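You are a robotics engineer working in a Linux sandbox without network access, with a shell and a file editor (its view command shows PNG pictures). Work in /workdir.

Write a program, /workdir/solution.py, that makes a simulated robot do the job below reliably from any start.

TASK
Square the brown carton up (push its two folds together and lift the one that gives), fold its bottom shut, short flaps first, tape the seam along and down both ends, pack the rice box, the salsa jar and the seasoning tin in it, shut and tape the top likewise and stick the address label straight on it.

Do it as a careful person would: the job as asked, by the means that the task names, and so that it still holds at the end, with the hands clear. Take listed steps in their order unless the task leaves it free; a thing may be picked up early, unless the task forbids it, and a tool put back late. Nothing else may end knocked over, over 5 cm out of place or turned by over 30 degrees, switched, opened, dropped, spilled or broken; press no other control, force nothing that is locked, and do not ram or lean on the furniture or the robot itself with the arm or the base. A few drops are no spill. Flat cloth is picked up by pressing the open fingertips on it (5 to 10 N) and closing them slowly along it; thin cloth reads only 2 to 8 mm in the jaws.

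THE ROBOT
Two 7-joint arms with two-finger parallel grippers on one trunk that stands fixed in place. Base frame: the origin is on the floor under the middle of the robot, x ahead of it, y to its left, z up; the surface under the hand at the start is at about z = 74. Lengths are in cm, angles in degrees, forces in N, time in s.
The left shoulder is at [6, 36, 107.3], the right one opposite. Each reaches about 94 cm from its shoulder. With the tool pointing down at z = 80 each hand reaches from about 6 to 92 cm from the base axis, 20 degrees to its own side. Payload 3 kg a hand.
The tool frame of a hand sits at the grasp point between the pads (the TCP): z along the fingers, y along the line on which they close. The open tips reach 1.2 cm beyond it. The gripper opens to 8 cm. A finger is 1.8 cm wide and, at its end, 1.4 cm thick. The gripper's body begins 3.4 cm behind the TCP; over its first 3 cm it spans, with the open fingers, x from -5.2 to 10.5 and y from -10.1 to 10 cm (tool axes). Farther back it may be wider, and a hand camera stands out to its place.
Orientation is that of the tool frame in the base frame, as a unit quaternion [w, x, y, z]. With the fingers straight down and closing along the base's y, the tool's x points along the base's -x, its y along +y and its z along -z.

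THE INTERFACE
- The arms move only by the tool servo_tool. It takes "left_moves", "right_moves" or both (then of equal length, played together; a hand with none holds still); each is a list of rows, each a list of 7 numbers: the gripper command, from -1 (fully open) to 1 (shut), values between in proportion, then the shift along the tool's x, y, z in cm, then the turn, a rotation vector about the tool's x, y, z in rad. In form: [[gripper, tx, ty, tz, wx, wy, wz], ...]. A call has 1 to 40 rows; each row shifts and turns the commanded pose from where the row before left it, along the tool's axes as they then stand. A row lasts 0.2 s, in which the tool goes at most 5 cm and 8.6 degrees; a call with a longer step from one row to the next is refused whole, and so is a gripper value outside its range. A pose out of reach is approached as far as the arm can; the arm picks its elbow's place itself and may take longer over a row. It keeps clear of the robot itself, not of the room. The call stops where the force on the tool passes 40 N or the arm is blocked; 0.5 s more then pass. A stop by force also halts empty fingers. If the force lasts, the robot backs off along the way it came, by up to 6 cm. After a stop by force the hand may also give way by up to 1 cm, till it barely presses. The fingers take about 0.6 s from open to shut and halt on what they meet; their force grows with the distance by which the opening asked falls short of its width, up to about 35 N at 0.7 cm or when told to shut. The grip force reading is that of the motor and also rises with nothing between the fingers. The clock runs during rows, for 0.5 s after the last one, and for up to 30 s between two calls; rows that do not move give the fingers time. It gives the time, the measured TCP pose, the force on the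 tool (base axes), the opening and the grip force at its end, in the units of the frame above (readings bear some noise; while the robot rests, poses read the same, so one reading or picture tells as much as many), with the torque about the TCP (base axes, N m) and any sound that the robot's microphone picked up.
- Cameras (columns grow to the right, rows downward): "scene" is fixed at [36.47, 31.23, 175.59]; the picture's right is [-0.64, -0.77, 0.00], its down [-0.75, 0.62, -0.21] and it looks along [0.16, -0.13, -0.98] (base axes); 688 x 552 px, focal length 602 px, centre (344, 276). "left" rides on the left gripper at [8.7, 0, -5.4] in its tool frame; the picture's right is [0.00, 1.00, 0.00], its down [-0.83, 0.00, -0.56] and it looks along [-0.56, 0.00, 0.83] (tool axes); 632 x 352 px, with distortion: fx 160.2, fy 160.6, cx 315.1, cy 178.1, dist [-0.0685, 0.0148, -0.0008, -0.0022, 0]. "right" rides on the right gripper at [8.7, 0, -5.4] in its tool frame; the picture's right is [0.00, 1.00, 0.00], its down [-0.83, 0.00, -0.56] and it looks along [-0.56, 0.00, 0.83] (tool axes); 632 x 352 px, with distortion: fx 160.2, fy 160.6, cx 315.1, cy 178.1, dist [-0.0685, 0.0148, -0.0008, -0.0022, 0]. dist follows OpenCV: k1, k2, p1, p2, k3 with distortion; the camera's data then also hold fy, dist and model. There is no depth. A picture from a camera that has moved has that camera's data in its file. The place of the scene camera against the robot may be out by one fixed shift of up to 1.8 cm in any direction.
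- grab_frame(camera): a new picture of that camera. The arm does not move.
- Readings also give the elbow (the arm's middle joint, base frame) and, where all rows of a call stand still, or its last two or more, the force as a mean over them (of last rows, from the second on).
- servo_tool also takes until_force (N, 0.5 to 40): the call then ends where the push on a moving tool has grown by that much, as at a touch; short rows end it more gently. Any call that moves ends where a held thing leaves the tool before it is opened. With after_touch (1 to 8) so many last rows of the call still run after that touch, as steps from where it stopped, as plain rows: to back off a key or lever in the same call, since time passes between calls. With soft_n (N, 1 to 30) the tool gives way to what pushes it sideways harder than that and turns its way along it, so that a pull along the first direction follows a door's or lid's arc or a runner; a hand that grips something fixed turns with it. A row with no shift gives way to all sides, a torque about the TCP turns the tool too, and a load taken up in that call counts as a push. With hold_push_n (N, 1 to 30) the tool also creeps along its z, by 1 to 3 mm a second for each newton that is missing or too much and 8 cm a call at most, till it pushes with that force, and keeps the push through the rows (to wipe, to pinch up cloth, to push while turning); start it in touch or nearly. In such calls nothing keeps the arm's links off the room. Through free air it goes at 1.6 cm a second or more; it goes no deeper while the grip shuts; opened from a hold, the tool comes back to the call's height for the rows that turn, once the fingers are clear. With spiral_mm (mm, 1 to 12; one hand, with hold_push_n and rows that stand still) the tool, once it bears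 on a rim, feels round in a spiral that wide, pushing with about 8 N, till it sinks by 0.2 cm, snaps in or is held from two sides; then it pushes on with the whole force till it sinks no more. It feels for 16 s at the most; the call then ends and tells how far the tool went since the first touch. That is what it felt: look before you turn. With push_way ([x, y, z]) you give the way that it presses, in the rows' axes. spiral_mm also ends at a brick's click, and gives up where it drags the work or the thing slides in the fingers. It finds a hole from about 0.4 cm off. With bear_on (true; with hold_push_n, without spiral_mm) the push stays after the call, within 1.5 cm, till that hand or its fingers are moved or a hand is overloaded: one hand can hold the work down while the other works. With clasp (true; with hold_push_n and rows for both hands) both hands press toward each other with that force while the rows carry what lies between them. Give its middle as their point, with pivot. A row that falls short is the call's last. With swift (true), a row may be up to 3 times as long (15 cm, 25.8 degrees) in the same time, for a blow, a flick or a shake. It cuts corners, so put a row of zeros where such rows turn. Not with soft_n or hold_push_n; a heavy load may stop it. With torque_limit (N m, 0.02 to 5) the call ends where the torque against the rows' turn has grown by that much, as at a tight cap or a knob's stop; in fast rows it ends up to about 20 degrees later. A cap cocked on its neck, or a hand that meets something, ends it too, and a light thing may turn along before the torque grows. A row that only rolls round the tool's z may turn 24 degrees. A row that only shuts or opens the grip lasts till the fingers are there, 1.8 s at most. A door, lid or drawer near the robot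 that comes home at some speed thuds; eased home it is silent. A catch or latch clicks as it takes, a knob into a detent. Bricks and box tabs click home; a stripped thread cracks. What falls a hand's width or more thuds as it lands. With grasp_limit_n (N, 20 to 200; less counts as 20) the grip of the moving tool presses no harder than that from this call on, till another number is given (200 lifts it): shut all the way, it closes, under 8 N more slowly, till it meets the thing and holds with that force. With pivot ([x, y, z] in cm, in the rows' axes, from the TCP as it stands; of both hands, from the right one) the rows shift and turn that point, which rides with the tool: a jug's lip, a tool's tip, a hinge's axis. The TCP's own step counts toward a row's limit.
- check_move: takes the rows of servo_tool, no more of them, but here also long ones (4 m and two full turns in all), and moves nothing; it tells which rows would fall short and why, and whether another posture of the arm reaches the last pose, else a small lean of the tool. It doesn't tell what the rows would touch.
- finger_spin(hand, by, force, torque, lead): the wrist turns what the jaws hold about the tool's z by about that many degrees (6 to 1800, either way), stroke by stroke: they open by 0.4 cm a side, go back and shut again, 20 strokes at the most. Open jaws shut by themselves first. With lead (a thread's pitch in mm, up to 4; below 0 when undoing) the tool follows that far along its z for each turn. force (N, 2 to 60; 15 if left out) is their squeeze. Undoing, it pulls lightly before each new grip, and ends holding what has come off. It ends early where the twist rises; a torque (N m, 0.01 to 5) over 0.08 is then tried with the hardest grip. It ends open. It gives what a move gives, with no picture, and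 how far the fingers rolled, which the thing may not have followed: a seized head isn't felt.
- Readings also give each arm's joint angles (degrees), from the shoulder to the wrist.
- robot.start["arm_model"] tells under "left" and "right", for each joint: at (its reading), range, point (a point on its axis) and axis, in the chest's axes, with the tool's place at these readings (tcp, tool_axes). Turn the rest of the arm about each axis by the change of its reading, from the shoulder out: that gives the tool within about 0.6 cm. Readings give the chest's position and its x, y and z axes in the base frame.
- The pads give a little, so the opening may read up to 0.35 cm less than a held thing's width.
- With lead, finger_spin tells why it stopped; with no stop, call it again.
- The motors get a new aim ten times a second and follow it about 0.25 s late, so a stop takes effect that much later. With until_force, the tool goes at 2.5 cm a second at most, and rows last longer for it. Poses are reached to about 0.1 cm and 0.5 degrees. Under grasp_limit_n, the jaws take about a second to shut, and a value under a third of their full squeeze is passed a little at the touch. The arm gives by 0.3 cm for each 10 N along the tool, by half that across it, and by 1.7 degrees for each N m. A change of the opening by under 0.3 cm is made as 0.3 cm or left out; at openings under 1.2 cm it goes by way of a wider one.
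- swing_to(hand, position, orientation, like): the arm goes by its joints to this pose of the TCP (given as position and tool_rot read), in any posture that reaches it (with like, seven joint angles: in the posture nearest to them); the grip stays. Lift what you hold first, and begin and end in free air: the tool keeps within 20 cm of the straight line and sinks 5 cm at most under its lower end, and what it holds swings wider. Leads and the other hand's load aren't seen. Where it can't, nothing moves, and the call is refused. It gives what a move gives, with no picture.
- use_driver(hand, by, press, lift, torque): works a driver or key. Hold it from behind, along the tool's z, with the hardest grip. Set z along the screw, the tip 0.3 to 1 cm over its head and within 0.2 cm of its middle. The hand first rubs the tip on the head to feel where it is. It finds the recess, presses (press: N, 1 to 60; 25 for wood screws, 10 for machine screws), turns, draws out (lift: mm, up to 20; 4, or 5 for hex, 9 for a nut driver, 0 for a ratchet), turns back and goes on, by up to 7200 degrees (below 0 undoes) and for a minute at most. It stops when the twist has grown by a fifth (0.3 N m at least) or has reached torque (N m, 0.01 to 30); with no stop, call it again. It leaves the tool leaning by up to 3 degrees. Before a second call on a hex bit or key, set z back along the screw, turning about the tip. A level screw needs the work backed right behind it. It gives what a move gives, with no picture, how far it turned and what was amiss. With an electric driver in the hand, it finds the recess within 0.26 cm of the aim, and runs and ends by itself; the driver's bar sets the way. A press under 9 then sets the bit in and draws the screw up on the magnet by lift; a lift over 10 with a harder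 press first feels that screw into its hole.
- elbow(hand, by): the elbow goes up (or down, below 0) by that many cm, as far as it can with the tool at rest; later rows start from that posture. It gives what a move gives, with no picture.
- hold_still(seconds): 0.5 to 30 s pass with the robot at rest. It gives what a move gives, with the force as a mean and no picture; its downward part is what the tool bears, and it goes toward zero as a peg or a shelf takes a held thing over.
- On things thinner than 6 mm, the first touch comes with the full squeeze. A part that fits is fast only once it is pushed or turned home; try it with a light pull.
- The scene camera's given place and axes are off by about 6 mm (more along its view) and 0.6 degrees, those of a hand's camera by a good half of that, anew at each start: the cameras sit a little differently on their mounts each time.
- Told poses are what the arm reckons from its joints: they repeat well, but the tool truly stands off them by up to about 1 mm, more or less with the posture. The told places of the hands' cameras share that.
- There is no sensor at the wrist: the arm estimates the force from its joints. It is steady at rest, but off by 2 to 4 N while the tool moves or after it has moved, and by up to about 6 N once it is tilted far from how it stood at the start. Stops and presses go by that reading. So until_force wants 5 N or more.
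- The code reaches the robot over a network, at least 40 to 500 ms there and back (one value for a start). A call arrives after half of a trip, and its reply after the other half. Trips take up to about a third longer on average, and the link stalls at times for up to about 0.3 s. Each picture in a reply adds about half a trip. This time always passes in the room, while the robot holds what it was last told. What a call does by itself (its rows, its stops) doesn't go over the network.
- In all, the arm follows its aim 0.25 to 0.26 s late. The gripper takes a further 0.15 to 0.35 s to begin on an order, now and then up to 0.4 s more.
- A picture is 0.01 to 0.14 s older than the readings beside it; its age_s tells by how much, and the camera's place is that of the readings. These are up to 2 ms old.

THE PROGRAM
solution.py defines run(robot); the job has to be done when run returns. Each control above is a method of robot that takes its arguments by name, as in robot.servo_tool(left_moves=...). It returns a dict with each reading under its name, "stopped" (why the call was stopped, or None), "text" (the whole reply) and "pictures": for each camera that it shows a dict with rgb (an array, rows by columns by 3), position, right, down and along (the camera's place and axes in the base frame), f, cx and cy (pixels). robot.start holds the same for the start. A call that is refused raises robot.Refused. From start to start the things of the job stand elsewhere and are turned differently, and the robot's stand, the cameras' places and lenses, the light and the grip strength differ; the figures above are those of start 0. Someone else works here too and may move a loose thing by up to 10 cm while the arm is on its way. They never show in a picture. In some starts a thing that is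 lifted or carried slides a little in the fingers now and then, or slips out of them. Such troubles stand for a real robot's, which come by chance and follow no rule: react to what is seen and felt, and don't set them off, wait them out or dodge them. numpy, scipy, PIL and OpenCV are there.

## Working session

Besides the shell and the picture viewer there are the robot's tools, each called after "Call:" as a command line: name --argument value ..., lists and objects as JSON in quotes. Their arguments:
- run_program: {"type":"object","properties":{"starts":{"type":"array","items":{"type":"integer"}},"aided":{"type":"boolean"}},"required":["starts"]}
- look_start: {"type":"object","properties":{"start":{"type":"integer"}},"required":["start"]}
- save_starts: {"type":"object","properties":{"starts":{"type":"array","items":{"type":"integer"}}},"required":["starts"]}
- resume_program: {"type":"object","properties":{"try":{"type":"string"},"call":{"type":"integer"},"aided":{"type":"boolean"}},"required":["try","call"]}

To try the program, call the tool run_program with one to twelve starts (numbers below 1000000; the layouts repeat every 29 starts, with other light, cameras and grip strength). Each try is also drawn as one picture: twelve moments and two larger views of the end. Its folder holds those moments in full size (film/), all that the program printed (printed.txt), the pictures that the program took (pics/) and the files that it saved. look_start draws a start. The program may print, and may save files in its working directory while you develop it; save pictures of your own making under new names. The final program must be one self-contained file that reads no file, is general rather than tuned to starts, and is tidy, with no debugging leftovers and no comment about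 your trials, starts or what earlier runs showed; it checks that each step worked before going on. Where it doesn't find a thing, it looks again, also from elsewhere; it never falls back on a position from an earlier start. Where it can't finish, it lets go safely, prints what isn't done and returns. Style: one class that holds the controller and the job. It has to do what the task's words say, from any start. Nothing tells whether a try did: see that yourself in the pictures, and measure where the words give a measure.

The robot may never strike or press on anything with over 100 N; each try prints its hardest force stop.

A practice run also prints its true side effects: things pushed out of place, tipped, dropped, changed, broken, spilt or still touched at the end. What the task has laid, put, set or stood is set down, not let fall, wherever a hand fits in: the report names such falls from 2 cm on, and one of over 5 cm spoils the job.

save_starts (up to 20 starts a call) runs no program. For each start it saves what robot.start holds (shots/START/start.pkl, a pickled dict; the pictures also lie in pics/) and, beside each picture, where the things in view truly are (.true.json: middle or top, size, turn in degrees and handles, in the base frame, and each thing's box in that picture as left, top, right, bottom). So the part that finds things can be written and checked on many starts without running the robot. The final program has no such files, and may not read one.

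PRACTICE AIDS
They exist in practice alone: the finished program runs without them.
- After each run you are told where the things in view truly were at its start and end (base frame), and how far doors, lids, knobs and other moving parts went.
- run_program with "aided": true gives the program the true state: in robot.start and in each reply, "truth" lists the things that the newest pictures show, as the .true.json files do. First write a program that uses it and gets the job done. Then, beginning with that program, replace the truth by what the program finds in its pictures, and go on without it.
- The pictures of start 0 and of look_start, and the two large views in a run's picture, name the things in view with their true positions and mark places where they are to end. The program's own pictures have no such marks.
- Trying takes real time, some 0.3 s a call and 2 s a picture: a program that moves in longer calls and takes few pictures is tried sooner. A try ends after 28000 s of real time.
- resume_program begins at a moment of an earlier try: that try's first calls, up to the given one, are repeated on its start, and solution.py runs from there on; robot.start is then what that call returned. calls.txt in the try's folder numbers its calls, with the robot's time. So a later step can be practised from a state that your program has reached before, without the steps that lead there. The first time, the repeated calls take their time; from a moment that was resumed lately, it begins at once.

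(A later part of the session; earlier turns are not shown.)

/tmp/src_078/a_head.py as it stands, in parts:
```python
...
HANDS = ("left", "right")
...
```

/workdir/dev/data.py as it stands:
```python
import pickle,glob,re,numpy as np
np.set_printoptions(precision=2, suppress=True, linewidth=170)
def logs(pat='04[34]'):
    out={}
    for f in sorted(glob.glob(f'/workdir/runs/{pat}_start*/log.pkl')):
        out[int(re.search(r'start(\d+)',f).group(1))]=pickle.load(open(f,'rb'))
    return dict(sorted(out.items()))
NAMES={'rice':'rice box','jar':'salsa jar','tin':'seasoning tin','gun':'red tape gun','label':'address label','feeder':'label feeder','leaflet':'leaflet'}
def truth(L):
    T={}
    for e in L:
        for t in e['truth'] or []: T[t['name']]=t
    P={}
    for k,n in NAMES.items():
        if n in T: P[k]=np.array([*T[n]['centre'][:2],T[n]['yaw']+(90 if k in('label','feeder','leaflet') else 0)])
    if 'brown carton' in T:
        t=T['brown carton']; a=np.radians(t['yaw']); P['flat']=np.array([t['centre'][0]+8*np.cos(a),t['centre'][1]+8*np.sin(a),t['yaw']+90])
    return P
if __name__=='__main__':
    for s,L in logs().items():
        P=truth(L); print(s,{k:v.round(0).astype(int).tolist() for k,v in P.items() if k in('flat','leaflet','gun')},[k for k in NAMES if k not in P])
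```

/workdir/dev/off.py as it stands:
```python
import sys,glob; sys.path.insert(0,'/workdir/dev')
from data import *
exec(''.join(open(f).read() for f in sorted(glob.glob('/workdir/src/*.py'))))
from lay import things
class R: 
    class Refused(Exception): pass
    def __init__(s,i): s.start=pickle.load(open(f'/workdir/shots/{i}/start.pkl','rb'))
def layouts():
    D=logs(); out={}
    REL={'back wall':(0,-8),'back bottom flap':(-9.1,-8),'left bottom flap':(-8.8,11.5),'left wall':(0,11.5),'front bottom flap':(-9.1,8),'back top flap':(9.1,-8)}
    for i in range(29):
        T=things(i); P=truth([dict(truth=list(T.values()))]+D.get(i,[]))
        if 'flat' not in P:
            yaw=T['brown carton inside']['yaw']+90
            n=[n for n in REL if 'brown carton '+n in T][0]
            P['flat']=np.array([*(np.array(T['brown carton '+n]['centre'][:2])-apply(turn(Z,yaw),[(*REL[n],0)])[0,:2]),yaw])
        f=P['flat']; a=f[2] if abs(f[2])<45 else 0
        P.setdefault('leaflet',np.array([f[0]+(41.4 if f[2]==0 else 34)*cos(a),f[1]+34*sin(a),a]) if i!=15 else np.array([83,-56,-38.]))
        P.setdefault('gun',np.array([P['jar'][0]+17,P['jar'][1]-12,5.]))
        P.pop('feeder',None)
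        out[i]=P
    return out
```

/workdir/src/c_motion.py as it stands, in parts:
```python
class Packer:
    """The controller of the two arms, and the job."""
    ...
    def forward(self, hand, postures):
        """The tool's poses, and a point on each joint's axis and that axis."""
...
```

```bash
cd /workdir
W=230 dev/lg 079_start38 2 5 | grep -v " mv \|felt\|heard: rip\|holding\|see gun\|tape?\|merits" | head -40
```

```text
[35 t88] STEP 2 stand it on its top
[35 t88] chose [(1.9758747763769862), ([48., 10., -18.]), (1,)] 39s
[35 t88] chose ['left', ([-1. , 0. , 0. , 0. , 0. , 6.8]), (3.4), (5.8)] 0s
[35 t88] chose [36. 44. -90.2] 0s
[35 t88] chose ['left', ([-1. , 0. , 0. , 0. , 0. , 6.8]), (3.4), (5.8)] 0s
[41 t129] see tin [50.5 38.7 -88.3] 0.80 moved [-0. 0.3 1.9] err [-0.04, 0.18] 0.7
[43 t131] see tin [50.4 38.7 -88.3] 0.68 moved [-0. 0. 0.] err [-0.08, 0.18] 0.7
[49 t144] swing left [-77. -68. 43. 148. 39. 93. -146.] off 1.0
[63 t171] swing right [-20. -22. 49. 150. 125. 77. -44.] off 3.0
[78 t203] see tube [48.3 9.6 -18.] 0.82 moved [0.3 -0.4 0.] [51.0, 17.6, 87.1] yaw 162.0 tilt 90 baW90 leW90 riW90
[78 t203] see jar [34.6 -18.9 0.] 0.57 moved [-5.9 -5.8 0.] err [-0.13, -0.27] -24.0
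[78 t203] STEP 3 fold its bottom
[79 t211] swing right [10. 11. 27. 103. -16. 50. -39.] off 0.0
[93 t242] see bottom folded [48.1 9.5 -18.] 0.86 moved [-0.3 -0.2 0.] [50.8, 17.4, 87.1] yaw 162.0 tilt 90 baB47 baW90 frB47 frT1 leB87 leW90 riB87 riW90
[93 t242] STEP 4 tape its bottom
[93 t242] chose [0, ([48.1, 9.5, -18.]), None] 0s
[93 t242] chose ['right', ([-1. , 0. , -0.3, -4. , -1.7, 2.6]), 2.2, 4.6] 0s
[96 t248] swing right [1. -17. 14. 134. 6. 48. -3.] off 1.0
[107 t267] TROUBLE RuntimeError('it is out of reach') ['tape', 'enter']
 l [36 42 114.9] F[-0.3 -0.7 -1.4] q[-60 -60 34 146 29 89 -42.] | r [54.8 -21.8 112] F[-0.7 -1.2 -2.4] q[-2 -17 17 133 7 48 -4.] gap 27.9 4 5
[110 t272] swing right [38. -17. -21. 133. -9. 48. 7.] off 2.0
[121 t291] swing left [-13. -27. 18. 130. 10. 86. 7.] off 1.0
[125 t293] see bottom folded [48.2 9.5 -18.] 0.85 moved [0.2 0. 0.] [50.8, 17.4, 87.1] yaw 162.0 tilt 90 baB47 baW90 frB47 frT1 leB87 leW90 riB87 riW90
[125 t293] NOT DONE
[125 t293] chose [0, ([48.2, 9.5, -18.]), None] 0s
[125 t293] chose ['right', ([-1. , 0. , -0.3, -4. , -1.7, 2.6]), 2.2, 4.6] 0s
[138 t316] TROUBLE RuntimeError('it is out of reach') ['tape', 'enter']
 l [36 42 115.] F[-0.8 -1 -0.1] q[-15 -47 3 148 2 79 -14.] | r [54.9 -21.7 112] F[0.8 -2.9 -3.2] q[42 -17 -24 133 -10 49 8.] gap 43.8 9 9
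[141 t322] swing right [87. -38. -61. 131. -42. 60. 30.] off 4.0
[152 t342] swing left [41. -29. -27. 130. -8. 86. 26.] off 2.0
[156 t343] see bottom folded [48.1 9.5 -18.] 0.86 moved [-0.1 0. 0.] [50.8, 17.4, 87.1] yaw 162.0 tilt 90 baB47 baW90 frB47 frT1 leB87 leW90 riB87 riW90
[156 t343] NOT DONE
[156 t343] chose [0, ([48.1, 9.5, -18.]), None] 0s
[156 t343] chose ['right', ([-1. , 0. , -0.3, -4. , -1.7, 2.6]), 2.2, 4.6] 0s
[170 t372] swing left [-17. -61. 48. 161. 63. 38. -33.] off 3.0
[171 t376] refused right [10. -22. 15. 141. -90. 14. -45.] [-58. 45. 102. 116. -164. -6. -91.] 2 it found no way there; nothing moved
[172 t378] swing left [-31. -77. 55. 160. 77. 56. -40.] off 4.0
[172 t378] refused right [10. -22. 15. 141. -90. 14. -45.] [-58. 45. 102. 116. -164. -6. -91.] 2 it found no way there; nothing moved
[173 t380] swing left [-29. -75. 54. 160. 76. 54. -39.] off 0.0
[173 t380] refused right [10. -22. 15. 141. -90. 14. -45.] [-58. 45. 102. 116. -164. -6. -91.] 2 it found no way there; nothing moved
```

```bash
cd /workdir && W=230 dev/lg 079_start46 13 15 | tail -32 | grep -v "heard: rip"; W=200 dev/lg 079_start46 1 13 | grep "chose \[(\|chose \[0"
```

```text
[370 t700] mv l [43.4 32.7 96.2] F[-1.2 -3.1 -4.3] w7.99
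[371 t706] mv r [30.4 12.1 98.7] F[-0.2 0.9 5.1] w2.21
[372 t709] mv l [55.8 19.7 89.6] F[0.7 -2.6 -2.5] w7.99
[373 t711] mv l [55.8 19.8 88.] F[-3. -3.5 13.3] w7.8
[374 t713] mv r [26.3 10.8 98.7] F[-0.2 2. 4.9] w2.21
[375 t719] mv r [20.3 9.1 91.8] F[-1.7 1.1 -1.7] w2.21
[387 t732] felt 2.4 [4.7, 4.7, 4.6, 5.0, 5.0, 4.7] 4.7 w 2.45
[388 t735] mv r [22.7 9.8 90.1] F[-5.8 0.4 -1.6] w2.5
[389 t738] >> heard: snap 
[389 t738] mv r [24.8 10.4 98.5] F[-0.1 1. -2.3] w2.28
[390 t740] mv l [53.4 27.4 102.1] F[0.9 -1.5 -0.8] w7.99 r [24.8 10.4 108.4] F[-0.4 1.8 -2.2] w2.21
[391 t741] refused right [-43. 55. 117. 142. 116. -1. -5.] [-87. 49. 120. 134. -50. 67. 33.] 2 it found no way there; nothing moved
[391 t741] refused right [-43. 55. 117. 142. 116. -1. -5.] [-77. 64. 118. 132. -62. 79. 40.] 2 it found no way there; nothing moved
[391 t741] TROUBLE RuntimeError('it found no way there; nothing moved') ['tape', 'put_back', 'set_down', 'enter']
 l [53.5 27.4 102.1] F[-1.3 -1.2 -1.1] q[-69 -29 67 139 65 66 -23.] | r [24.8 10.4 112] F[-0.6 1.2 -1.5] q[-43 55 117 142 116 -1 -5.] gap 13.6 4 29
[394 t745] holding gun True 2.21 grip 21.2
[394 t745] refused right [-45. 60. 118. 144. 114. -5. -5.] [-87. 49. 120. 134. -50. 67. 33.] 2 it found no way there; nothing moved
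[394 t745] refused right [-45. 60. 118. 144. 114. -5. -5.] [-77. 64. 118. 132. -62. 79. 40.] 2 it found no way there; nothing moved
[396 t748] holding gun True 2.21 grip 20.6
[396 t748] refused right [-45. 67. 120. 145. 112. -11. -5.] [-87. 49. 120. 134. -50. 67. 33.] 2 it found no way there; nothing moved
[396 t748] refused right [-45. 67. 120. 145. 112. -11. -5.] [-77. 64. 118. 132. -62. 79. 40.] 2 it found no way there; nothing moved
[398 t750] holding gun True 2.21 grip 20.9
[398 t750] refused right [-46. 74. 121. 146. 111. -18. -7.] [-87. 49. 120. 134. -50. 67. 33.] 2 it found no way there; nothing moved
[398 t750] refused right [-46. 74. 121. 146. 111. -18. -7.] [-77. 64. 118. 132. -62. 79. 40.] 2 it found no way there; nothing moved
[400 t753] holding gun True 2.21 grip 21.0
[400 t753] refused right [-46. 80. 123. 146. 112. -23. -10.] [-87. 49. 120. 134. -50. 67. 33.] 2 it found no way there; nothing moved
[400 t753] refused right [-46. 80. 123. 146. 112. -23. -10.] [-77. 64. 118. 132. -62. 79. 40.] 2 it found no way there; nothing moved
[13 t24] chose [0.0, ([48.5, 19.4, 9.7]), None] 1s
[58 t117] chose [(0.31400743875917175), ([48., 22., 12.]), (1,)] 12s
[90 t197] chose [0, ([47.9, 21.7, 12.]), None] 0s
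[175 t342] chose [(0.5854060632025165), ([50., 18., 12.]), (2,)] 6s
[194 t388] chose [(0.41511037414965984), ([50., 18., 12.]), (3,)] 6s
```

```bash
cd /workdir && dev/py - <<'EOF'
from off import *
s=Packer(R(0))
for h in HANDS:
    a=s.arms[h]; print(h,a['range'].tolist())
a=s.arms['right']; T,P,A=s.forward('right',np.zeros((1,7))); print(P[0],A[0],T[0],sep='\n')
EOF
grep -h "refused" runs/07*/log.txt | sed 's/  */ /g; s/\. / /g; s/\.\]/]/g; s/.*refused//; s/it found no way.*//' | awk '!s[$0]++' | head -30; grep -h "check " runs/079*/log.txt | sed 's/.*check [0-9.]*s//' | cut -c1-230 | head -12
```

```text
left [[-164.0, -99.0, -164.0, 6.0, -164.0, -33.0, -209.0], [164.0, 99.0, 164.0, 174.0, 164.0, 179.0, 119.0]]
right [[-164.0, -99.0, -164.0, 6.0, -164.0, -33.0, -209.0], [164.0, 99.0, 164.0, 174.0, 164.0, 179.0, 119.0]]
[[  5.99 -36.02 107.3 ]
 [  5.99 -36.02 107.3 ]
 [  6.   -36.02 138.9 ]
 [ 14.25 -36.02 138.9 ]
 [  5.99 -36.01 177.29]
 [  5.99 -36.01 177.29]
 [ -2.81 -36.02 187.99]]
[[ 0.  0.  1.]
 [-0.  1.  0.]
 [ 0.  0.  1.]
 [-0.  1. -0.]
 [ 0. -0.  1.]
 [-0.  1.  0.]
 [ 0. -0.  1.]]
[[  1.    -0.     0.    -2.81]
 [  0.     1.    -0.   -36.02]
 [ -0.     0.     1.   197.99]
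 [  0.     0.     0.     1.  ]]
 right [ -4 1 20 114 -2 50 4] [25 26 14 89 83 53 57] 2 
 right [ -4 1 20 114 -2 50 4] [15 27 26 89 78 50 58] 2 
 right [ -4 1 20 114 -2 50 4] [-87 -16 109 110 64 49 19] 3 
 right [ -4 1 20 114 -2 50 4] [-97 -46 110 90 120 85 62] 2 
 right [ -4 1 20 114 -2 50 4] [35 25 -0 89 88 57 57] 2 
 right [ -4 1 20 114 -2 50 4] [ 6 30 38 89 72 46 59] 2 
 right [ -4 1 20 114 -2 50 4] [ 43 25 -10 88 91 60 57] 2 
 right [ 32 12 -10 99 48 63 38] [ 69 32 -45 89 105 72 58] 3 
 right [ 32 12 -10 99 48 63 38] [ 69 32 -45 89 105 72 58] 2 
 right [ 32 12 -10 99 48 63 38] [ 77 38 -58 89 112 78 60] 2 
 right [ 32 12 -10 99 48 63 38] [ 62 29 -35 89 100 68 57] 2 
 right [ 32 12 -10 99 48 63 38] [ 75 36 -55 89 110 76 59] 2 
 right [10 20 23 93 51 57 55] [-8 38 59 90 57 37 63] 3 
 right [10 20 23 93 51 57 55] [-8 38 59 90 57 37 63] 2 
 right [10 20 23 93 50 57 55] [ 55 27 -26 89 96 65 57] 2 
 right [ 39 2 -24 113 1 51 3] [ 43 25 -10 88 91 60 57] 2 
 right [ 39 2 -24 113 1 51 3] [35 25 -0 88 88 57 57] 2 
 right [-88 -26 111 106 103 58 22] [-97 -46 110 90 120 85 62] 3 
 right [-88 -26 111 106 103 58 22] [-97 -46 110 90 120 85 62] 2 
 right [23 23 12 96 99 56 35] [ 55 27 -26 89 96 65 57] 3 
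 right [23 23 12 96 99 56 35] [ 55 27 -26 89 96 65 57] 2 
 right [23 23 12 96 99 56 35] [25 26 14 89 83 53 57] 2 
 right [23 23 12 96 99 56 35] [ 53 25 -23 93 102 63 52] 3 
 right [23 23 12 96 99 56 35] [ 77 38 -58 89 112 78 60] 2 
 right [23 23 12 96 99 56 35] [ 52 25 -21 93 102 63 51] 3 
 right [23 23 12 96 99 56 35] [ 75 36 -55 89 110 76 59] 2 
 right [23 23 12 96 99 56 35] [ 62 29 -35 89 100 68 57] 2 
 right [23 23 12 96 99 56 35] [ 69 32 -45 89 105 72 58] 2 
 right [23 23 12 96 99 56 35] [ 63 26 -34 94 107 64 59] 3 
 right [23 23 12 96 99 56 35] [ 86 52 -77 91 127 90 65] 2 
```

```bash
cd /workdir && W=250 dev/lg 079_start44 4 5 | grep -A1 "TROUBLE\|chose \[0\|swing right" | grep -v "^--" | head -12;  W=250 dev/lg 079_start44 13 14 | grep  "TROUBLE\|chose \[0\|swing right\|^ l\|>> st" | cut -c1-200 | head -14; grep -h "blocked" runs/079_start44/calls.txt | head -3 | cut -c1-400
```

```text
[83 t203] chose [0, ([57.3, -26. , 11.8]), None] 0s
[83 t203] chose ['right', ([-1. , 0. , -0.3, -4. , -1.7, 2.6]), 2.2, 4.6] 0s
[88 t215] swing right [-80. -39. 27. 147. 31. 62. -58.] off 2.0
[91 t220] mv r [34.4 -64.4 86.6] F[1.9 0. -0.2] w4.59
[130 t305] TROUBLE RuntimeError('stopped in row 6 (right hand): the arm was blocked (upper arm on something outside); the commanded pose is now the measured one') ['tape', 'play', 'move', 'move']
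 l [64.2 -23.9 96] F[-1.1 0.1 3.3] q[-113 -56 141 65 62 52 27.] | r [29 -31.4 101.7] F[-1.8 3.9 -3.2] q[-67 -23 28 168 59 112 -54.] gap 19.8 9 26
[153 t345] chose [0, ([58. , -26.1, 16.2]), None] 0s
[153 t345] chose ['right', ([1. , -0. , 0. , 0. , 0. , 6.8]), (3.4), (5.8)] 1s
[168 t372] swing right [-100. -12. 41. 122. 9. 68. 4.] off 4.0
[171 t376] holding tin True 3.35 grip 42.4
[200 t435] swing right [98. -41. -94. 105. 36. 82. 49.] off 1.0
[203 t440] mv l [50.2 -28.3 100.7] F[0. -1.3 0.2] w7.99 r [69.9 -21.8 118.5] F[-2. 2.9 -2.5] w2.19
[443 t922] swing right [-35. 6. 6. 118. 62. 101. -131.] off 1.0
[446 t930] >> stopped in row 12 (right hand): the force on the tool passed its limit at 40 N (the readings are from after th
[448 t933] >> stopped in row 4 (right hand): the force on the tool passed its limit at 40 N (the readings are from after the
[449 t935] >> stopped in row 6 (right hand): the force on the tool passed its limit at 40 N (the readings are from after the
[449 t935] TROUBLE RuntimeError('stopped in row 6 (right hand): the force on the tool passed its limit at 40 N (the readings are from after the stop); the commanded pose ['tape', 'settle', 'carry', 'p
 l [57 -14.4 81.3] F[-0.5 -1.4 -1.5] q[11 54 28 97 94 45 -151.] | r [56 -38.6 82] F[-1.8 3.5 0.9] q[-30 37 7 118 62 77 -154.] gap 21.8 37 34
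[459 t957] swing right [21. 10. -52. 118. 67. 107. -133.] off 4.0
[462 t962] >> stopped in row 12 (right hand): the force on the tool passed its limit at 40 N (the readings are from after th
[464 t966] >> stopped in row 4 (right hand): the force on the tool passed its limit at 40 N (the readings are from after the
[466 t969] >> stopped in row 4 (right hand): the force on the tool passed its limit at 40 N (the readings are from after the
[468 t976] >> stopped in row 4 (right hand): the force on the tool passed its limit at 40 N (the readings are from after the
[469 t977] >> stopped in row 5 (right hand): the force on the tool passed its limit at 40 N (the readings are from after the
[470 t980] >> stopped in row 9 (right hand): the force on the tool passed its limit at 40 N (the readings are from after the
[471 t982] >> stopped in row 6 (right hand): the force on the tool passed its limit at 42 N (the readings are from after the
```

```bash
cd /workdir; ls; wc -l src/*.py; cat src/a_head.py
```

```text
dev
pics
runs
shots
solution.py
src
start0
  163 src/a_head.py
   94 src/a_models.py
  263 src/b_sight.py
  286 src/b_ways.py
  330 src/c_motion.py
  523 src/d_job.py
 1659 total
"""Erect a carton, tape its bottom, pack it, tape its top and label it.

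Lengths are in cm and angles in degrees. A pose is a 4 x 4 matrix, a way is a list of poses, and
a place is (x, y, yaw) on the table.
"""
import collections
import contextlib
import heapq
import itertools
import re
import time
from functools import partial

import cv2
import numpy as np
from scipy.spatial import ConvexHull
from scipy.spatial.transform import Rotation

HANDS = ("left", "right")
SIDE = {"left": 1, "right": -1}
OTHER = {"left": "right", "right": "left"}
X, Y, Z = np.eye(3)
TABLE = 74.0
HIGH = 112.0            # a hand at this height is above everything on the table
TIP = 1.2               # the fingertips reach this far beyond the TCP
OPEN = 8.0
UNFIT = 20.0            # a plan that costs this much cannot be carried out


def shift(x=0.0, y=0.0, z=0.0):
    pose = np.eye(4)
    pose[:3, 3] = x, y, z
    return pose


def turn(axis, angle):
    pose = np.eye(4)
    pose[:3, :3] = Rotation.from_rotvec(np.asarray(axis) * np.radians(angle)).as_matrix()
    return pose


def frame(place, z=TABLE):
    return shift(place[0], place[1], z) @ turn(Z, place[2])


def pointing(fingers, camera):
    """The tool's orientation with its fingers and its camera's side along these unit vectors."""
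    pose = np.eye(4)
    pose[:3, :3] = np.column_stack([camera, np.cross(fingers, camera), fingers])
    return pose


def at_height(pose, z):
    return shift(z=z - pose[2, 3]) @ pose


def apply(pose, points):
    return np.asarray(points) @ np.swapaxes(pose[..., :3, :3], -1, -2) + pose[..., None, :3, 3]


def wrap(angle, period=360):
    return (angle + period / 2) % period - period / 2


def sin(angle):
    return np.sin(np.radians(angle))


def cos(angle):
    return np.cos(np.radians(angle))


def stretch(ways, step, angle):
    """Fill in ways that are played together, so that no step or turn is longer than given."""
    filled = {hand: [way[0]] for hand, way in ways.items()}
    for ends in zip(*(zip(way, way[1:]) for way in ways.values())):
        moves = [(b[:3, 3] - a[:3, 3], Rotation.from_matrix(a[:3, :3].T @ b[:3, :3]).as_rotvec())
                 for a, b in ends]
        count = int(np.ceil(max(max(np.linalg.norm(move) / step, np.degrees(np.linalg.norm(spin)) / angle)
                                for move, spin in moves) - 1e-6)) or 1
        shares = np.arange(1, count + 1)[:, None] / count
        for way, (a, _), (move, spin) in zip(filled.values(), ends, moves):
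            poses = np.tile(a, (count, 1, 1))
            poses[:, :3, 3] += shares * move
            poses[:, :3, :3] = a[:3, :3] @ Rotation.from_rotvec(shares * spin).as_matrix()
            way.extend(poses)
    return {hand: np.array(way) for hand, way in filled.items()}


def jacobian(tool, points, axes):
    """The tool's shift in metres and its turn, for a turn of each joint."""
    return np.concatenate([np.cross(axes, tool[:, None, :3, 3] - points) / 100, axes], 2)


def stray(poses):
    """How far a swing through these poses leaves the straight line, as a share of what the robot allows."""
    points = poses[..., :3, 3]
    line = np.linspace(points[..., 0, :], points[..., -1, :], points.shape[-2], axis=-2)
    return np.maximum(np.linalg.norm(points - line, axis=-1).max(-1) / 20, (line[..., 2].min(-1) - points[..., 2].min(-1)) / 5)


def block(pose, low, high):
    """An obstacle: a box between two corners in the axes of a pose."""
    low, high = np.array(low, float), np.array(high, float)
    return np.linalg.inv(pose @ shift(*(low + high) / 2)), (high - low) / 2


def clearance(balls, blocks):
    """The gap between each ball (x, y, z, radius) and the nearest block."""
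    gap = np.full(balls.shape[:-1], 99.0)
    for inverse, half in blocks:
        out = np.abs(balls[..., :3] @ inverse[:3, :3].T + inverse[:3, 3]) - half
        gap = np.minimum(gap, np.linalg.norm(np.maximum(out, 0), axis=-1) + np.minimum(out.max(-1), 0))
    return gap - balls[..., 3]


def apart(first, second):
    """The least gap between two sets of balls as they move."""
    a, b = first[:, :, None], second[:, None]
    return (np.linalg.norm(a[..., :3] - b[..., :3], axis=-1) - a[..., 3] - b[..., 3]).min()


def crowding(gap, wanted):
    """A cost that rises as a gap falls below the wanted one, and rules out an overlap."""
    return 4 * np.clip(1 - gap / wanted, 0, None) ** 2 + UNFIT * (gap < 0)


def cheapest(options):
    """The best of some (choice, costs), or None.

    The costs are iterators, read only as far as needed. The longer the search lasts, the more it
    favours the options that it knows most about.
    """
    heaps = collections.defaultdict(list)
    heaps[0] = sorted((next(costs), index, choice, costs) for index, (choice, costs) in enumerate(options))
    begun = time.process_time()
    while any(heaps.values()) and time.process_time() < begun + 150:
        haste = 0.4 + (time.process_time() - begun) / 12
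        depth = min((depth for depth in heaps if heaps[depth]), key=lambda depth: heaps[depth][0][0] - haste * depth)
        total, index, choice, costs = heapq.heappop(heaps[depth])
        if total < UNFIT:
            cost = next(costs, None)
            if cost is None:
                return choice
            heapq.heappush(heaps[depth + 1], (total + cost, index, choice, costs))
    return None


def hand_balls(poses, opening=OPEN, load=()):
    """Balls that fill the gripper, its camera, the wrist and a load at each of the poses."""
    balls = [(0, y, z, radius) for y in np.linspace(-8.1, 8.1, 7) for z, radius in ((-5.5, 2.1), (-9, 2.5))]
    balls += [(-3.5, 0, -6.5, 1.9), (8.9, 0, -6.8, 2.0), (5, 0, -9, 1.4),
              (0, 0, -14, 4.6), (0, 0, -19, 4.8), (0, 0, -24, 4.8)]
    for side in (1, -1):
        balls += [(0, side * (opening / 2 + out), z, radius)
                  for out, z, radius in ((0.6, 0.3, 0.9), (0.8, -1.0, 0.95), (1.5, -2.4, 1.2))]
    return placed(np.asarray(poses), np.array([*balls, *load]))


def placed(poses, balls):
    centres = apply(poses, balls[:, :3])
    return np.concatenate([centres, np.broadcast_to(balls[:, 3:], centres.shape[:-1] + (1,))], -1)
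```

```bash
cd /workdir; cat src/c_motion.py
```

```text
class Packer:
    """The controller of the two arms, and the job."""

    def __init__(self, robot):
        self.robot = robot
        self.reading = robot.start
        self.sounds = []
        self.arms = {hand: self.arm_model(hand) for hand in HANDS}
        self.aim = {hand: self.pose(hand) for hand in HANDS}
        self.opening = {hand: OPEN for hand in HANDS}
        self.load = {hand: () for hand in HANDS}
        self.mounts = {hand: mount_error(robot.start["pictures"][hand], self.pose(hand)) for hand in HANDS}
        self.state = "flat"     # the model that the carton now has
        self.places = {}        # of the things that stand on the table
        self.fallen = {}        # the models of goods that have fallen over
        self.table = None
        self.held = None
        self.home = None        # where the gun belongs
        self.filled = 0         # the area that the packed goods show
        self.shunned = {hand: [] for hand in HANDS}
        self.troubles = RuntimeError, robot.Refused

    # Readings

    def note(self, reply):
        if "left_position" in reply:
            self.reading = reply
        self.sounds += [line for line in reply.get("text", "").splitlines() if line.startswith("heard")]
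        return reply

    def pose(self, hand):
        pose = shift(*self.reading[hand + "_position"])
        pose[:3, :3] = Rotation.from_quat(np.roll(self.reading[hand + "_tool_rot"], -1)).as_matrix()
        return pose

    def force(self, hand):
        return np.array(self.reading[hand + "_force"])

    def width(self, hand):
        return self.reading[hand + "_grip_width"]

    def joints(self, hand):
        return np.array(self.reading[hand + "_joint angles"], float)

    # Kinematics, for many postures at once

    def arm_model(self, hand):
        start = self.robot.start
        model = start["arm_model"][hand]
        chest = shift(*start["chest position"])
        chest[:3, :3] = np.array(start["chest axes"]).T
        tool = shift(*model["tcp"])
        tool[:3, :3] = Rotation.from_matrix(np.array(model["tool_axes"]).T).as_matrix()
        axes = np.array(model["axis"]) @ chest[:3, :3].T
        axes /= np.linalg.norm(axes, axis=1, keepdims=True)
        return {"zero": np.array(model["at"]), "range": np.array(model["range"]).T, "axes": axes,
                "points": apply(chest, model["point"]), "tool": chest @ tool,
                "cross": np.cross(np.eye(3), axes[:, None])}

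    def forward(self, hand, postures):
        """The tool's poses, and a point on each joint's axis and that axis."""
        arm = self.arms[hand]
        angles = (postures - arm["zero"])[:, :, None, None]
        steps = np.eye(3) + sin(angles) * arm["cross"] + (1 - cos(angles)) * (arm["cross"] @ arm["cross"])
        link = np.tile(np.eye(4), (len(postures), 1, 1))
        points, axes = np.empty((2, len(postures), 7, 3))
        for i in range(7):
            points[:, i] = link[:, :3, :3] @ arm["points"][i] + link[:, :3, 3]
            axes[:, i] = link[:, :3, :3] @ arm["axes"][i]
            link[:, :3, :3] = link[:, :3, :3] @ steps[:, i]
            link[:, :3, 3] = points[:, i] - link[:, :3, :3] @ arm["points"][i]
        return link @ arm["tool"], points, axes

    def inverse(self, hand, postures, goal, rounds=4):
        """Move the postures to a pose by the least turn of the joints, as the robot does."""
        for left in range(rounds, -1, -1):
            tool, points, axes = self.forward(hand, postures)
            spin = Rotation.from_matrix(goal[..., :3, :3] @ tool[:, :3, :3].transpose(0, 2, 1)).as_rotvec()
            error = np.c_[(goal[..., :3, 3] - tool[:, :3, 3]) / 100, spin]
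            miss = np.linalg.norm(error, axis=1)
            if not left or miss.max() < 1e-3:
                return postures, miss
            slopes = jacobian(tool, points, axes)
            square = slopes.transpose(0, 2, 1) @ slopes + 1e-4 * np.eye(6)
            change = (slopes @ np.linalg.solve(square, error[..., None]))[..., 0]
            change *= np.minimum(1, 0.4 / (np.abs(change).max(1, keepdims=True) + 1e-9))
            postures = np.clip(postures + np.degrees(change), *self.arms[hand]["range"])

    def sweep(self, hand, starts, ends):
        """The postures and the tool's poses along swings from starts to ends."""
        postures = np.linspace(starts, ends, 7, axis=-2)
        return postures, self.forward(hand, postures.reshape(-1, 7))[0].reshape(*postures.shape[:-1], 4, 4)

    def routes(self, hand, starts, ends, halvings=2):
        """The postures to swing through from starts to ends, so that the tool keeps near the straight line."""
        if not halvings:
            return np.stack([starts, ends], 1)
        postures, tools = self.sweep(hand, starts, ends)
        astray = stray(tools) > 0.6
        tools[:, 3, :3, 3] = tools[:, ::6, :3, 3].mean(1)
        middles = np.where(astray[:, None], self.inverse(hand, postures[:, 3], tools[:, 3], 10)[0], postures[:, 3])
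        return np.concatenate([self.routes(hand, starts, middles, halvings - 1)[:, :-1],
                               self.routes(hand, middles, ends, halvings - 1)], 1)

    def arm_balls(self, hand, postures):
        """Balls that fill an arm from the shoulder to the wrist; the forearm bulges to one side."""
        tool, points, axes = self.forward(hand, postures.reshape(-1, 7))
        shoulder, elbow, wrist = points[:, 1], points[:, 3], points[:, 4]
        upper, fore, bulge = (-SIDE[hand] * axes[:, i] for i in (2, 4, 5))
        balls = [(shoulder + upper * length, 7.5) for length in (-10, 0, 12, 24)]
        balls += [(elbow + axes[:, 3] * out, 6.3) for out in (-5, 5)]
        balls += [(wrist - fore * back + bulge * out, radius) for back, out, radius in (
            (27, 0, 6.2), (19, 3, 5.8), (13, 8, 3.8), (7, 9, 3.8), (0, 7, 5.2), (0, 0, 5.2))]
        balls += [(tool[:, :3, 3] - tool[:, :3, 2] * back, 4.7) for back in (17, 24)]
        balls = np.stack([np.c_[centre, np.full(len(centre), radius)] for centre, radius in balls], 1)
        return balls.reshape(postures.shape[:-1] + balls.shape[1:])

    def robot_balls(self, hand):
        return np.r_[self.arm_balls(hand, self.joints(hand)), hand_balls(self.pose(hand), self.width(hand))]

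    # Planning

    def model(self, name):
        return self.state if name == "carton" else self.fallen.get(name, name)

    def obstacles(self, *without):
        return [part for name, place in self.places.items() if name not in without
                for part in blocks_of(self.model(name), place)]

    def seeds(self, hand, pose):
        """A spread of postures that reach a pose."""
        postures = np.random.default_rng(0).uniform((-100, -60, -100, 40, -130, -20, -170),
                                                    (100, 70, 100, 160, 130, 160, 100), (90, 7))
        postures, miss = self.inverse(hand, postures, pose, 25)
        postures = postures[miss < 3e-3]
        return postures[np.unique(np.round(postures / 20), axis=0, return_index=True)[1]]

    def rate(self, hand, postures, way, blocks):
        """Follow a filled way from each posture; give the costs and the joints along it."""
        track, worst = [], np.zeros(len(postures))
        for pose in way:
            postures, miss = self.inverse(hand, postures, pose)
            track.append(postures)
            worst = np.maximum(worst, miss)
        track = np.stack(track, 1)
        low, high = self.arms[hand]["range"]
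        margin = np.minimum(track - low, high - track)
        margin[..., 3] = np.minimum(track[..., 3] - 26, 180 - track[..., 3])
        arm = self.arm_balls(hand, track)
        balls = arm[:, :, 4:]
        gap = np.minimum(clearance(balls, blocks), balls[..., 2] - balls[..., 3] - TABLE)
        cost = 3 * (np.clip(1 - margin / 22, 0, None) ** 2).sum(-1) + crowding(gap.min(-1), 3)
        cost += crowding(np.linalg.norm((arm[:, :, 2] - arm[:, :, 8])[..., :3], axis=-1) - 18.3, 4)     # forearm to upper arm
        ease = np.linalg.svd(jacobian(*self.forward(hand, track.reshape(-1, 7))), compute_uv=False)[:, -1]
        cost += crowding(ease.reshape(cost.shape) - 0.04, 0.06)     # near a singularity the force reading is wrong
        cost += 0.5 * (np.clip(36 - SIDE[hand] * balls[:, :, :2, 1].mean(-1), 0, None) / 30) ** 2
        cost += 0.5 * (np.clip(130 - balls[:, :, :2, 2].mean(-1), 0, None) / 25) ** 2
        for posture in self.shunned[hand]:
            cost += 3 * np.exp(-(np.abs(track - posture).max(-1) / 20) ** 2)
        return cost.max(1) + np.where(worst > 5e-3, UNFIT + 100 * worst, 0), track

    def gate(self, hand, pose):
        """The pose above all things from which a hand comes to a pose, drawn in if that is too far out."""
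        pose = at_height(pose, max(HIGH, pose[2, 3]))
        out = pose[:3, 3] - 27 * pose[:3, 2] - self.arms[hand]["points"][1]
        spare = np.sqrt(max(66 ** 2 - out[2] ** 2, 0)) / np.hypot(*out[:2])
        return shift(*out[:2] * min(spare - 1, 0)) @ pose

    def postures(self, hand, way, blocks, transit):
        """The postures in which to begin a way: (cost, joints along the way, straight there)."""
        seeds = self.seeds(hand, way[0])
        if not len(seeds):
            return []
        penalty = np.zeros(len(seeds))
        if transit:
            here, others = self.gate(hand, self.aim[hand]), self.obstacles()
            now = self.inverse(hand, self.joints(hand)[None], here, 8)[0]
            routes = self.routes(hand, now + 0 * seeds, seeds)
            sweep, tools = self.sweep(hand, routes[:, :-1], routes[:, 1:])
            balls = np.concatenate([hand_balls(tools, OPEN, self.load[hand]), self.arm_balls(hand, sweep)[..., 4:, :]], -2)
            gap = np.minimum(clearance(balls, others), balls[..., 2] - balls[..., 3] - TABLE - 8).min((1, 2, 3))
            penalty = 0.5 + np.abs(np.diff(routes, axis=1)).max(2).sum(1) / 300 + crowding(gap, 4) / 2
            penalty += 3 * stray(tools).max(1) ** 4
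            lead = stretch({hand: [here, way[0]]}, 5, 12)[hand]
            cost, track = self.rate(hand, now, lead, others)
            cost += crowding(clearance(hand_balls(lead, OPEN, self.load[hand]), others).min(), 1)
            seeds, penalty = np.r_[track[:, -1], seeds], np.r_[np.maximum(cost - 2.5, 0), penalty]
        cost, track = self.rate(hand, seeds, way, blocks)
        cost += penalty
        return [(cost[i], track[i], transit and i == 0) for i in np.argsort(cost) if cost[i] < UNFIT]

    def plans(self, ways, blocks, transit=True):
        """The arms' postures for ways played together, best first: (cost, {hand: option})."""
        ways = stretch({hand: [self.gate(hand, way[0]), *way] for hand, way in ways.items()}, 6, 14)
        options = [[(*option, self.arm_balls(hand, option[1])[:, 2:]) for option in self.postures(hand, way, blocks, transit)]
                   for hand, way in ways.items()]
        resting = [self.robot_balls(hand)[None] for hand in HANDS if transit and hand not in ways]
        gates = [hand_balls(way[:1], OPEN, self.load[hand]) for hand, way in ways.items()]
        near = crowding(apart(*gates) - 1.5, 3) if len(gates) > 1 else 0
        queue = sorted((near + sum(option[0] for option in choice), index, False, choice)
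                       for index, choice in enumerate(itertools.product(*options)))
        while queue and queue[0][0] < UNFIT:
            cost, index, whole, choice = heapq.heappop(queue)
            bodies = [option[3] for option in choice] + resting
            if whole or len(bodies) == 1:
                yield cost, {hand: option[1:3] for hand, option in zip(ways, choice)}
            else:
                heapq.heappush(queue, (cost + crowding(apart(*bodies) - 2.5, 5), index, True, choice))

    def effort(self, ways, blocks, transit=False):
        return next(self.plans(ways, blocks, transit), [UNFIT])[0]

    # Motion

    def rows(self, ways, rest=0):
        rows = {}
        for hand, way in ways.items():
            steps = np.linalg.inv(way[:-1]) @ way[1:]
            steps = np.c_[steps[:, :3, 3], Rotation.from_matrix(steps[:, :3, :3]).as_rotvec()]
            steps = np.r_[steps, np.zeros((rest, 6))]
            rows[hand + "_moves"] = np.c_[np.full(len(steps), 1 - 2 * self.opening[hand] / OPEN), steps].tolist()
        return rows

    def in_reach(self, ways):
        """Ask the robot whether it can follow the ways from its present postures."""
        count = len(next(iter(ways.values())))
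        kept = np.unique(np.linspace(0, count - 1, 40).round().astype(int))
        rows = self.rows({hand: np.array([self.aim[hand], *np.array(way)[kept]]) for hand, way in ways.items()})
        misses = re.findall(r"short by ([\d.]+) cm and ([\d.]+) deg", self.robot.check_move(**rows)["text"])
        return all(float(length) < 0.5 and float(angle) < 3 for length, angle in misses)

    def move(self, ways, step=4.0, angle=8.0, rest=0, jolts=0, **options):
        """Play ways from the commanded poses on, a step in 0.2 s, going on after so many stops by force."""
        ways = stretch({hand: [self.aim[hand], *way] for hand, way in ways.items()}, step, angle)
        rows = self.rows(ways, rest)
        for first in range(0, len(next(iter(rows.values()))), 40):
            part = {name: moves[first:first + 40] for name, moves in rows.items()}
            stopped = self.note(self.robot.servo_tool(**part, **options))["stopped"]
            if stopped:
                break
        for hand, way in ways.items():
            off, give = np.linalg.inv(way[-1]) @ self.pose(hand), 1 + np.linalg.norm(self.force(hand)) / 12
            if not stopped and (np.linalg.norm(off[:3, 3]) > give or np.trace(off[:3, :3]) < 1 + 2 * cos(6)):
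                stopped = f"the {hand} hand fell short"
        for hand, way in ways.items():
            self.aim[hand] = self.pose(hand) if stopped else way[-1]
        row = re.search(r"row (\d+).*force", stopped or "")
        if row and jolts:
            left = {hand: way[min(first + int(row[1]), len(way) - 1):] for hand, way in ways.items()}
            return self.move(left, step / 2, angle, rest, jolts - 1)
        if stopped and "until_force" not in options:
            raise RuntimeError(stopped)
        return stopped

    def go(self, hand, *way, **options):
        return self.move({hand: way}, **options)

    def play(self, script, pose=shift(z=TABLE), offset=(0, 0, 0)):
        """Play a script in the frame of a pose, with the right hand's way shifted by an offset."""
        poses = {"left": pose, "right": shift(*offset) @ pose}
        for step, pairs in script:
            here = [np.linalg.inv(poses[hand]) @ self.aim[hand] for hand in HANDS]
            ways = ways_of([(step, [here, *pairs])], np.eye(4))
            self.move({hand: poses[hand] @ way[1:] for hand, way in ways.items()}, step, 7, rest=2, jolts=1)

    def feel(self, hand, direction, force, enough=bool):
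        """Go on in small steps until the hand pushes with a force, or until it is enough otherwise."""
        free = self.force(hand)
        for _ in range(22):
            self.go(hand, shift(*0.2 * direction) @ self.aim[hand], rest=1)
            if (free - self.force(hand)) @ direction > force or enough():
                return
        raise RuntimeError(f"the {hand} hand feels nothing")

    def grip(self, opening, *hands):
        self.opening.update({hand: min(opening, OPEN) for hand in hands})
        self.move({hand: [self.aim[hand]] for hand in hands}, rest=4)

    def rise(self, *hands):
        low = {hand: [self.gate(hand, self.aim[hand])] for hand in hands if self.aim[hand][2, 3] < HIGH - 0.5}
        if low:
            self.move(low)

    def enter(self, ways, blocks):
        """Bring the hands high above the beginnings of their ways, in postures that suit the ways."""
        self.rise(*ways)
        refusal = "it is out of reach"
        gates = {hand: self.gate(hand, way[0]) for hand, way in ways.items()}
        for _, chosen in list(itertools.islice(self.plans(ways, blocks), 12)):
            try:
                for hand, (track, straight) in chosen.items():
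                    if not straight:
                        self.swing(hand, gates[hand], track[0])
                self.move({hand: [gates[hand]] for hand in ways})
                if self.in_reach(ways):
                    return
            except self.troubles as error:
                refusal = str(error)
                if "force" in refusal or "held thing" in refusal:
                    break
        raise RuntimeError(refusal)

    def park(self, hand):
        self.enter({hand: [shift(36, 42 * SIDE[hand], HIGH + 3) @ pointing(-Z, -X)]}, self.obstacles())

    def enter_alone(self, hand, way, opening, blocks):
        self.park(OTHER[hand])
        self.opening[hand] = min(opening, OPEN)
        self.enter({hand: way}, blocks)

    def enter_best(self, ways, opening):
        """Bring either hand to the beginning of that one of some ways near the carton which suits it best."""
        blocks = self.obstacles("carton")
        hand, way = min(itertools.product(HANDS, ways), key=lambda pair: self.effort(dict([pair]), blocks))
        self.enter_alone(hand, way, opening, blocks)
        self.go(hand, way[0], rest=1)
        return hand, way

    def swing(self, hand, pose, posture):
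        """Go to a pose by the joints, stopping where the route bends."""
        route = self.routes(hand, self.joints(hand)[None], posture[None])[0]
        stops = route[1:-1][np.abs(np.diff(route, 2, axis=0)).max(1) > 0.1]
        for pose, posture in (*zip(self.forward(hand, stops)[0], stops), (pose, posture)):
            reply = self.note(self.robot.swing_to(
                hand=hand, position=pose[:3, 3].tolist(), like=posture.tolist(),
                orientation=np.roll(Rotation.from_matrix(pose[:3, :3]).as_quat(), 1).tolist()))
            self.aim[hand] = self.pose(hand) if reply["stopped"] else pose
            if reply["stopped"]:
                raise RuntimeError(reply["stopped"])
```

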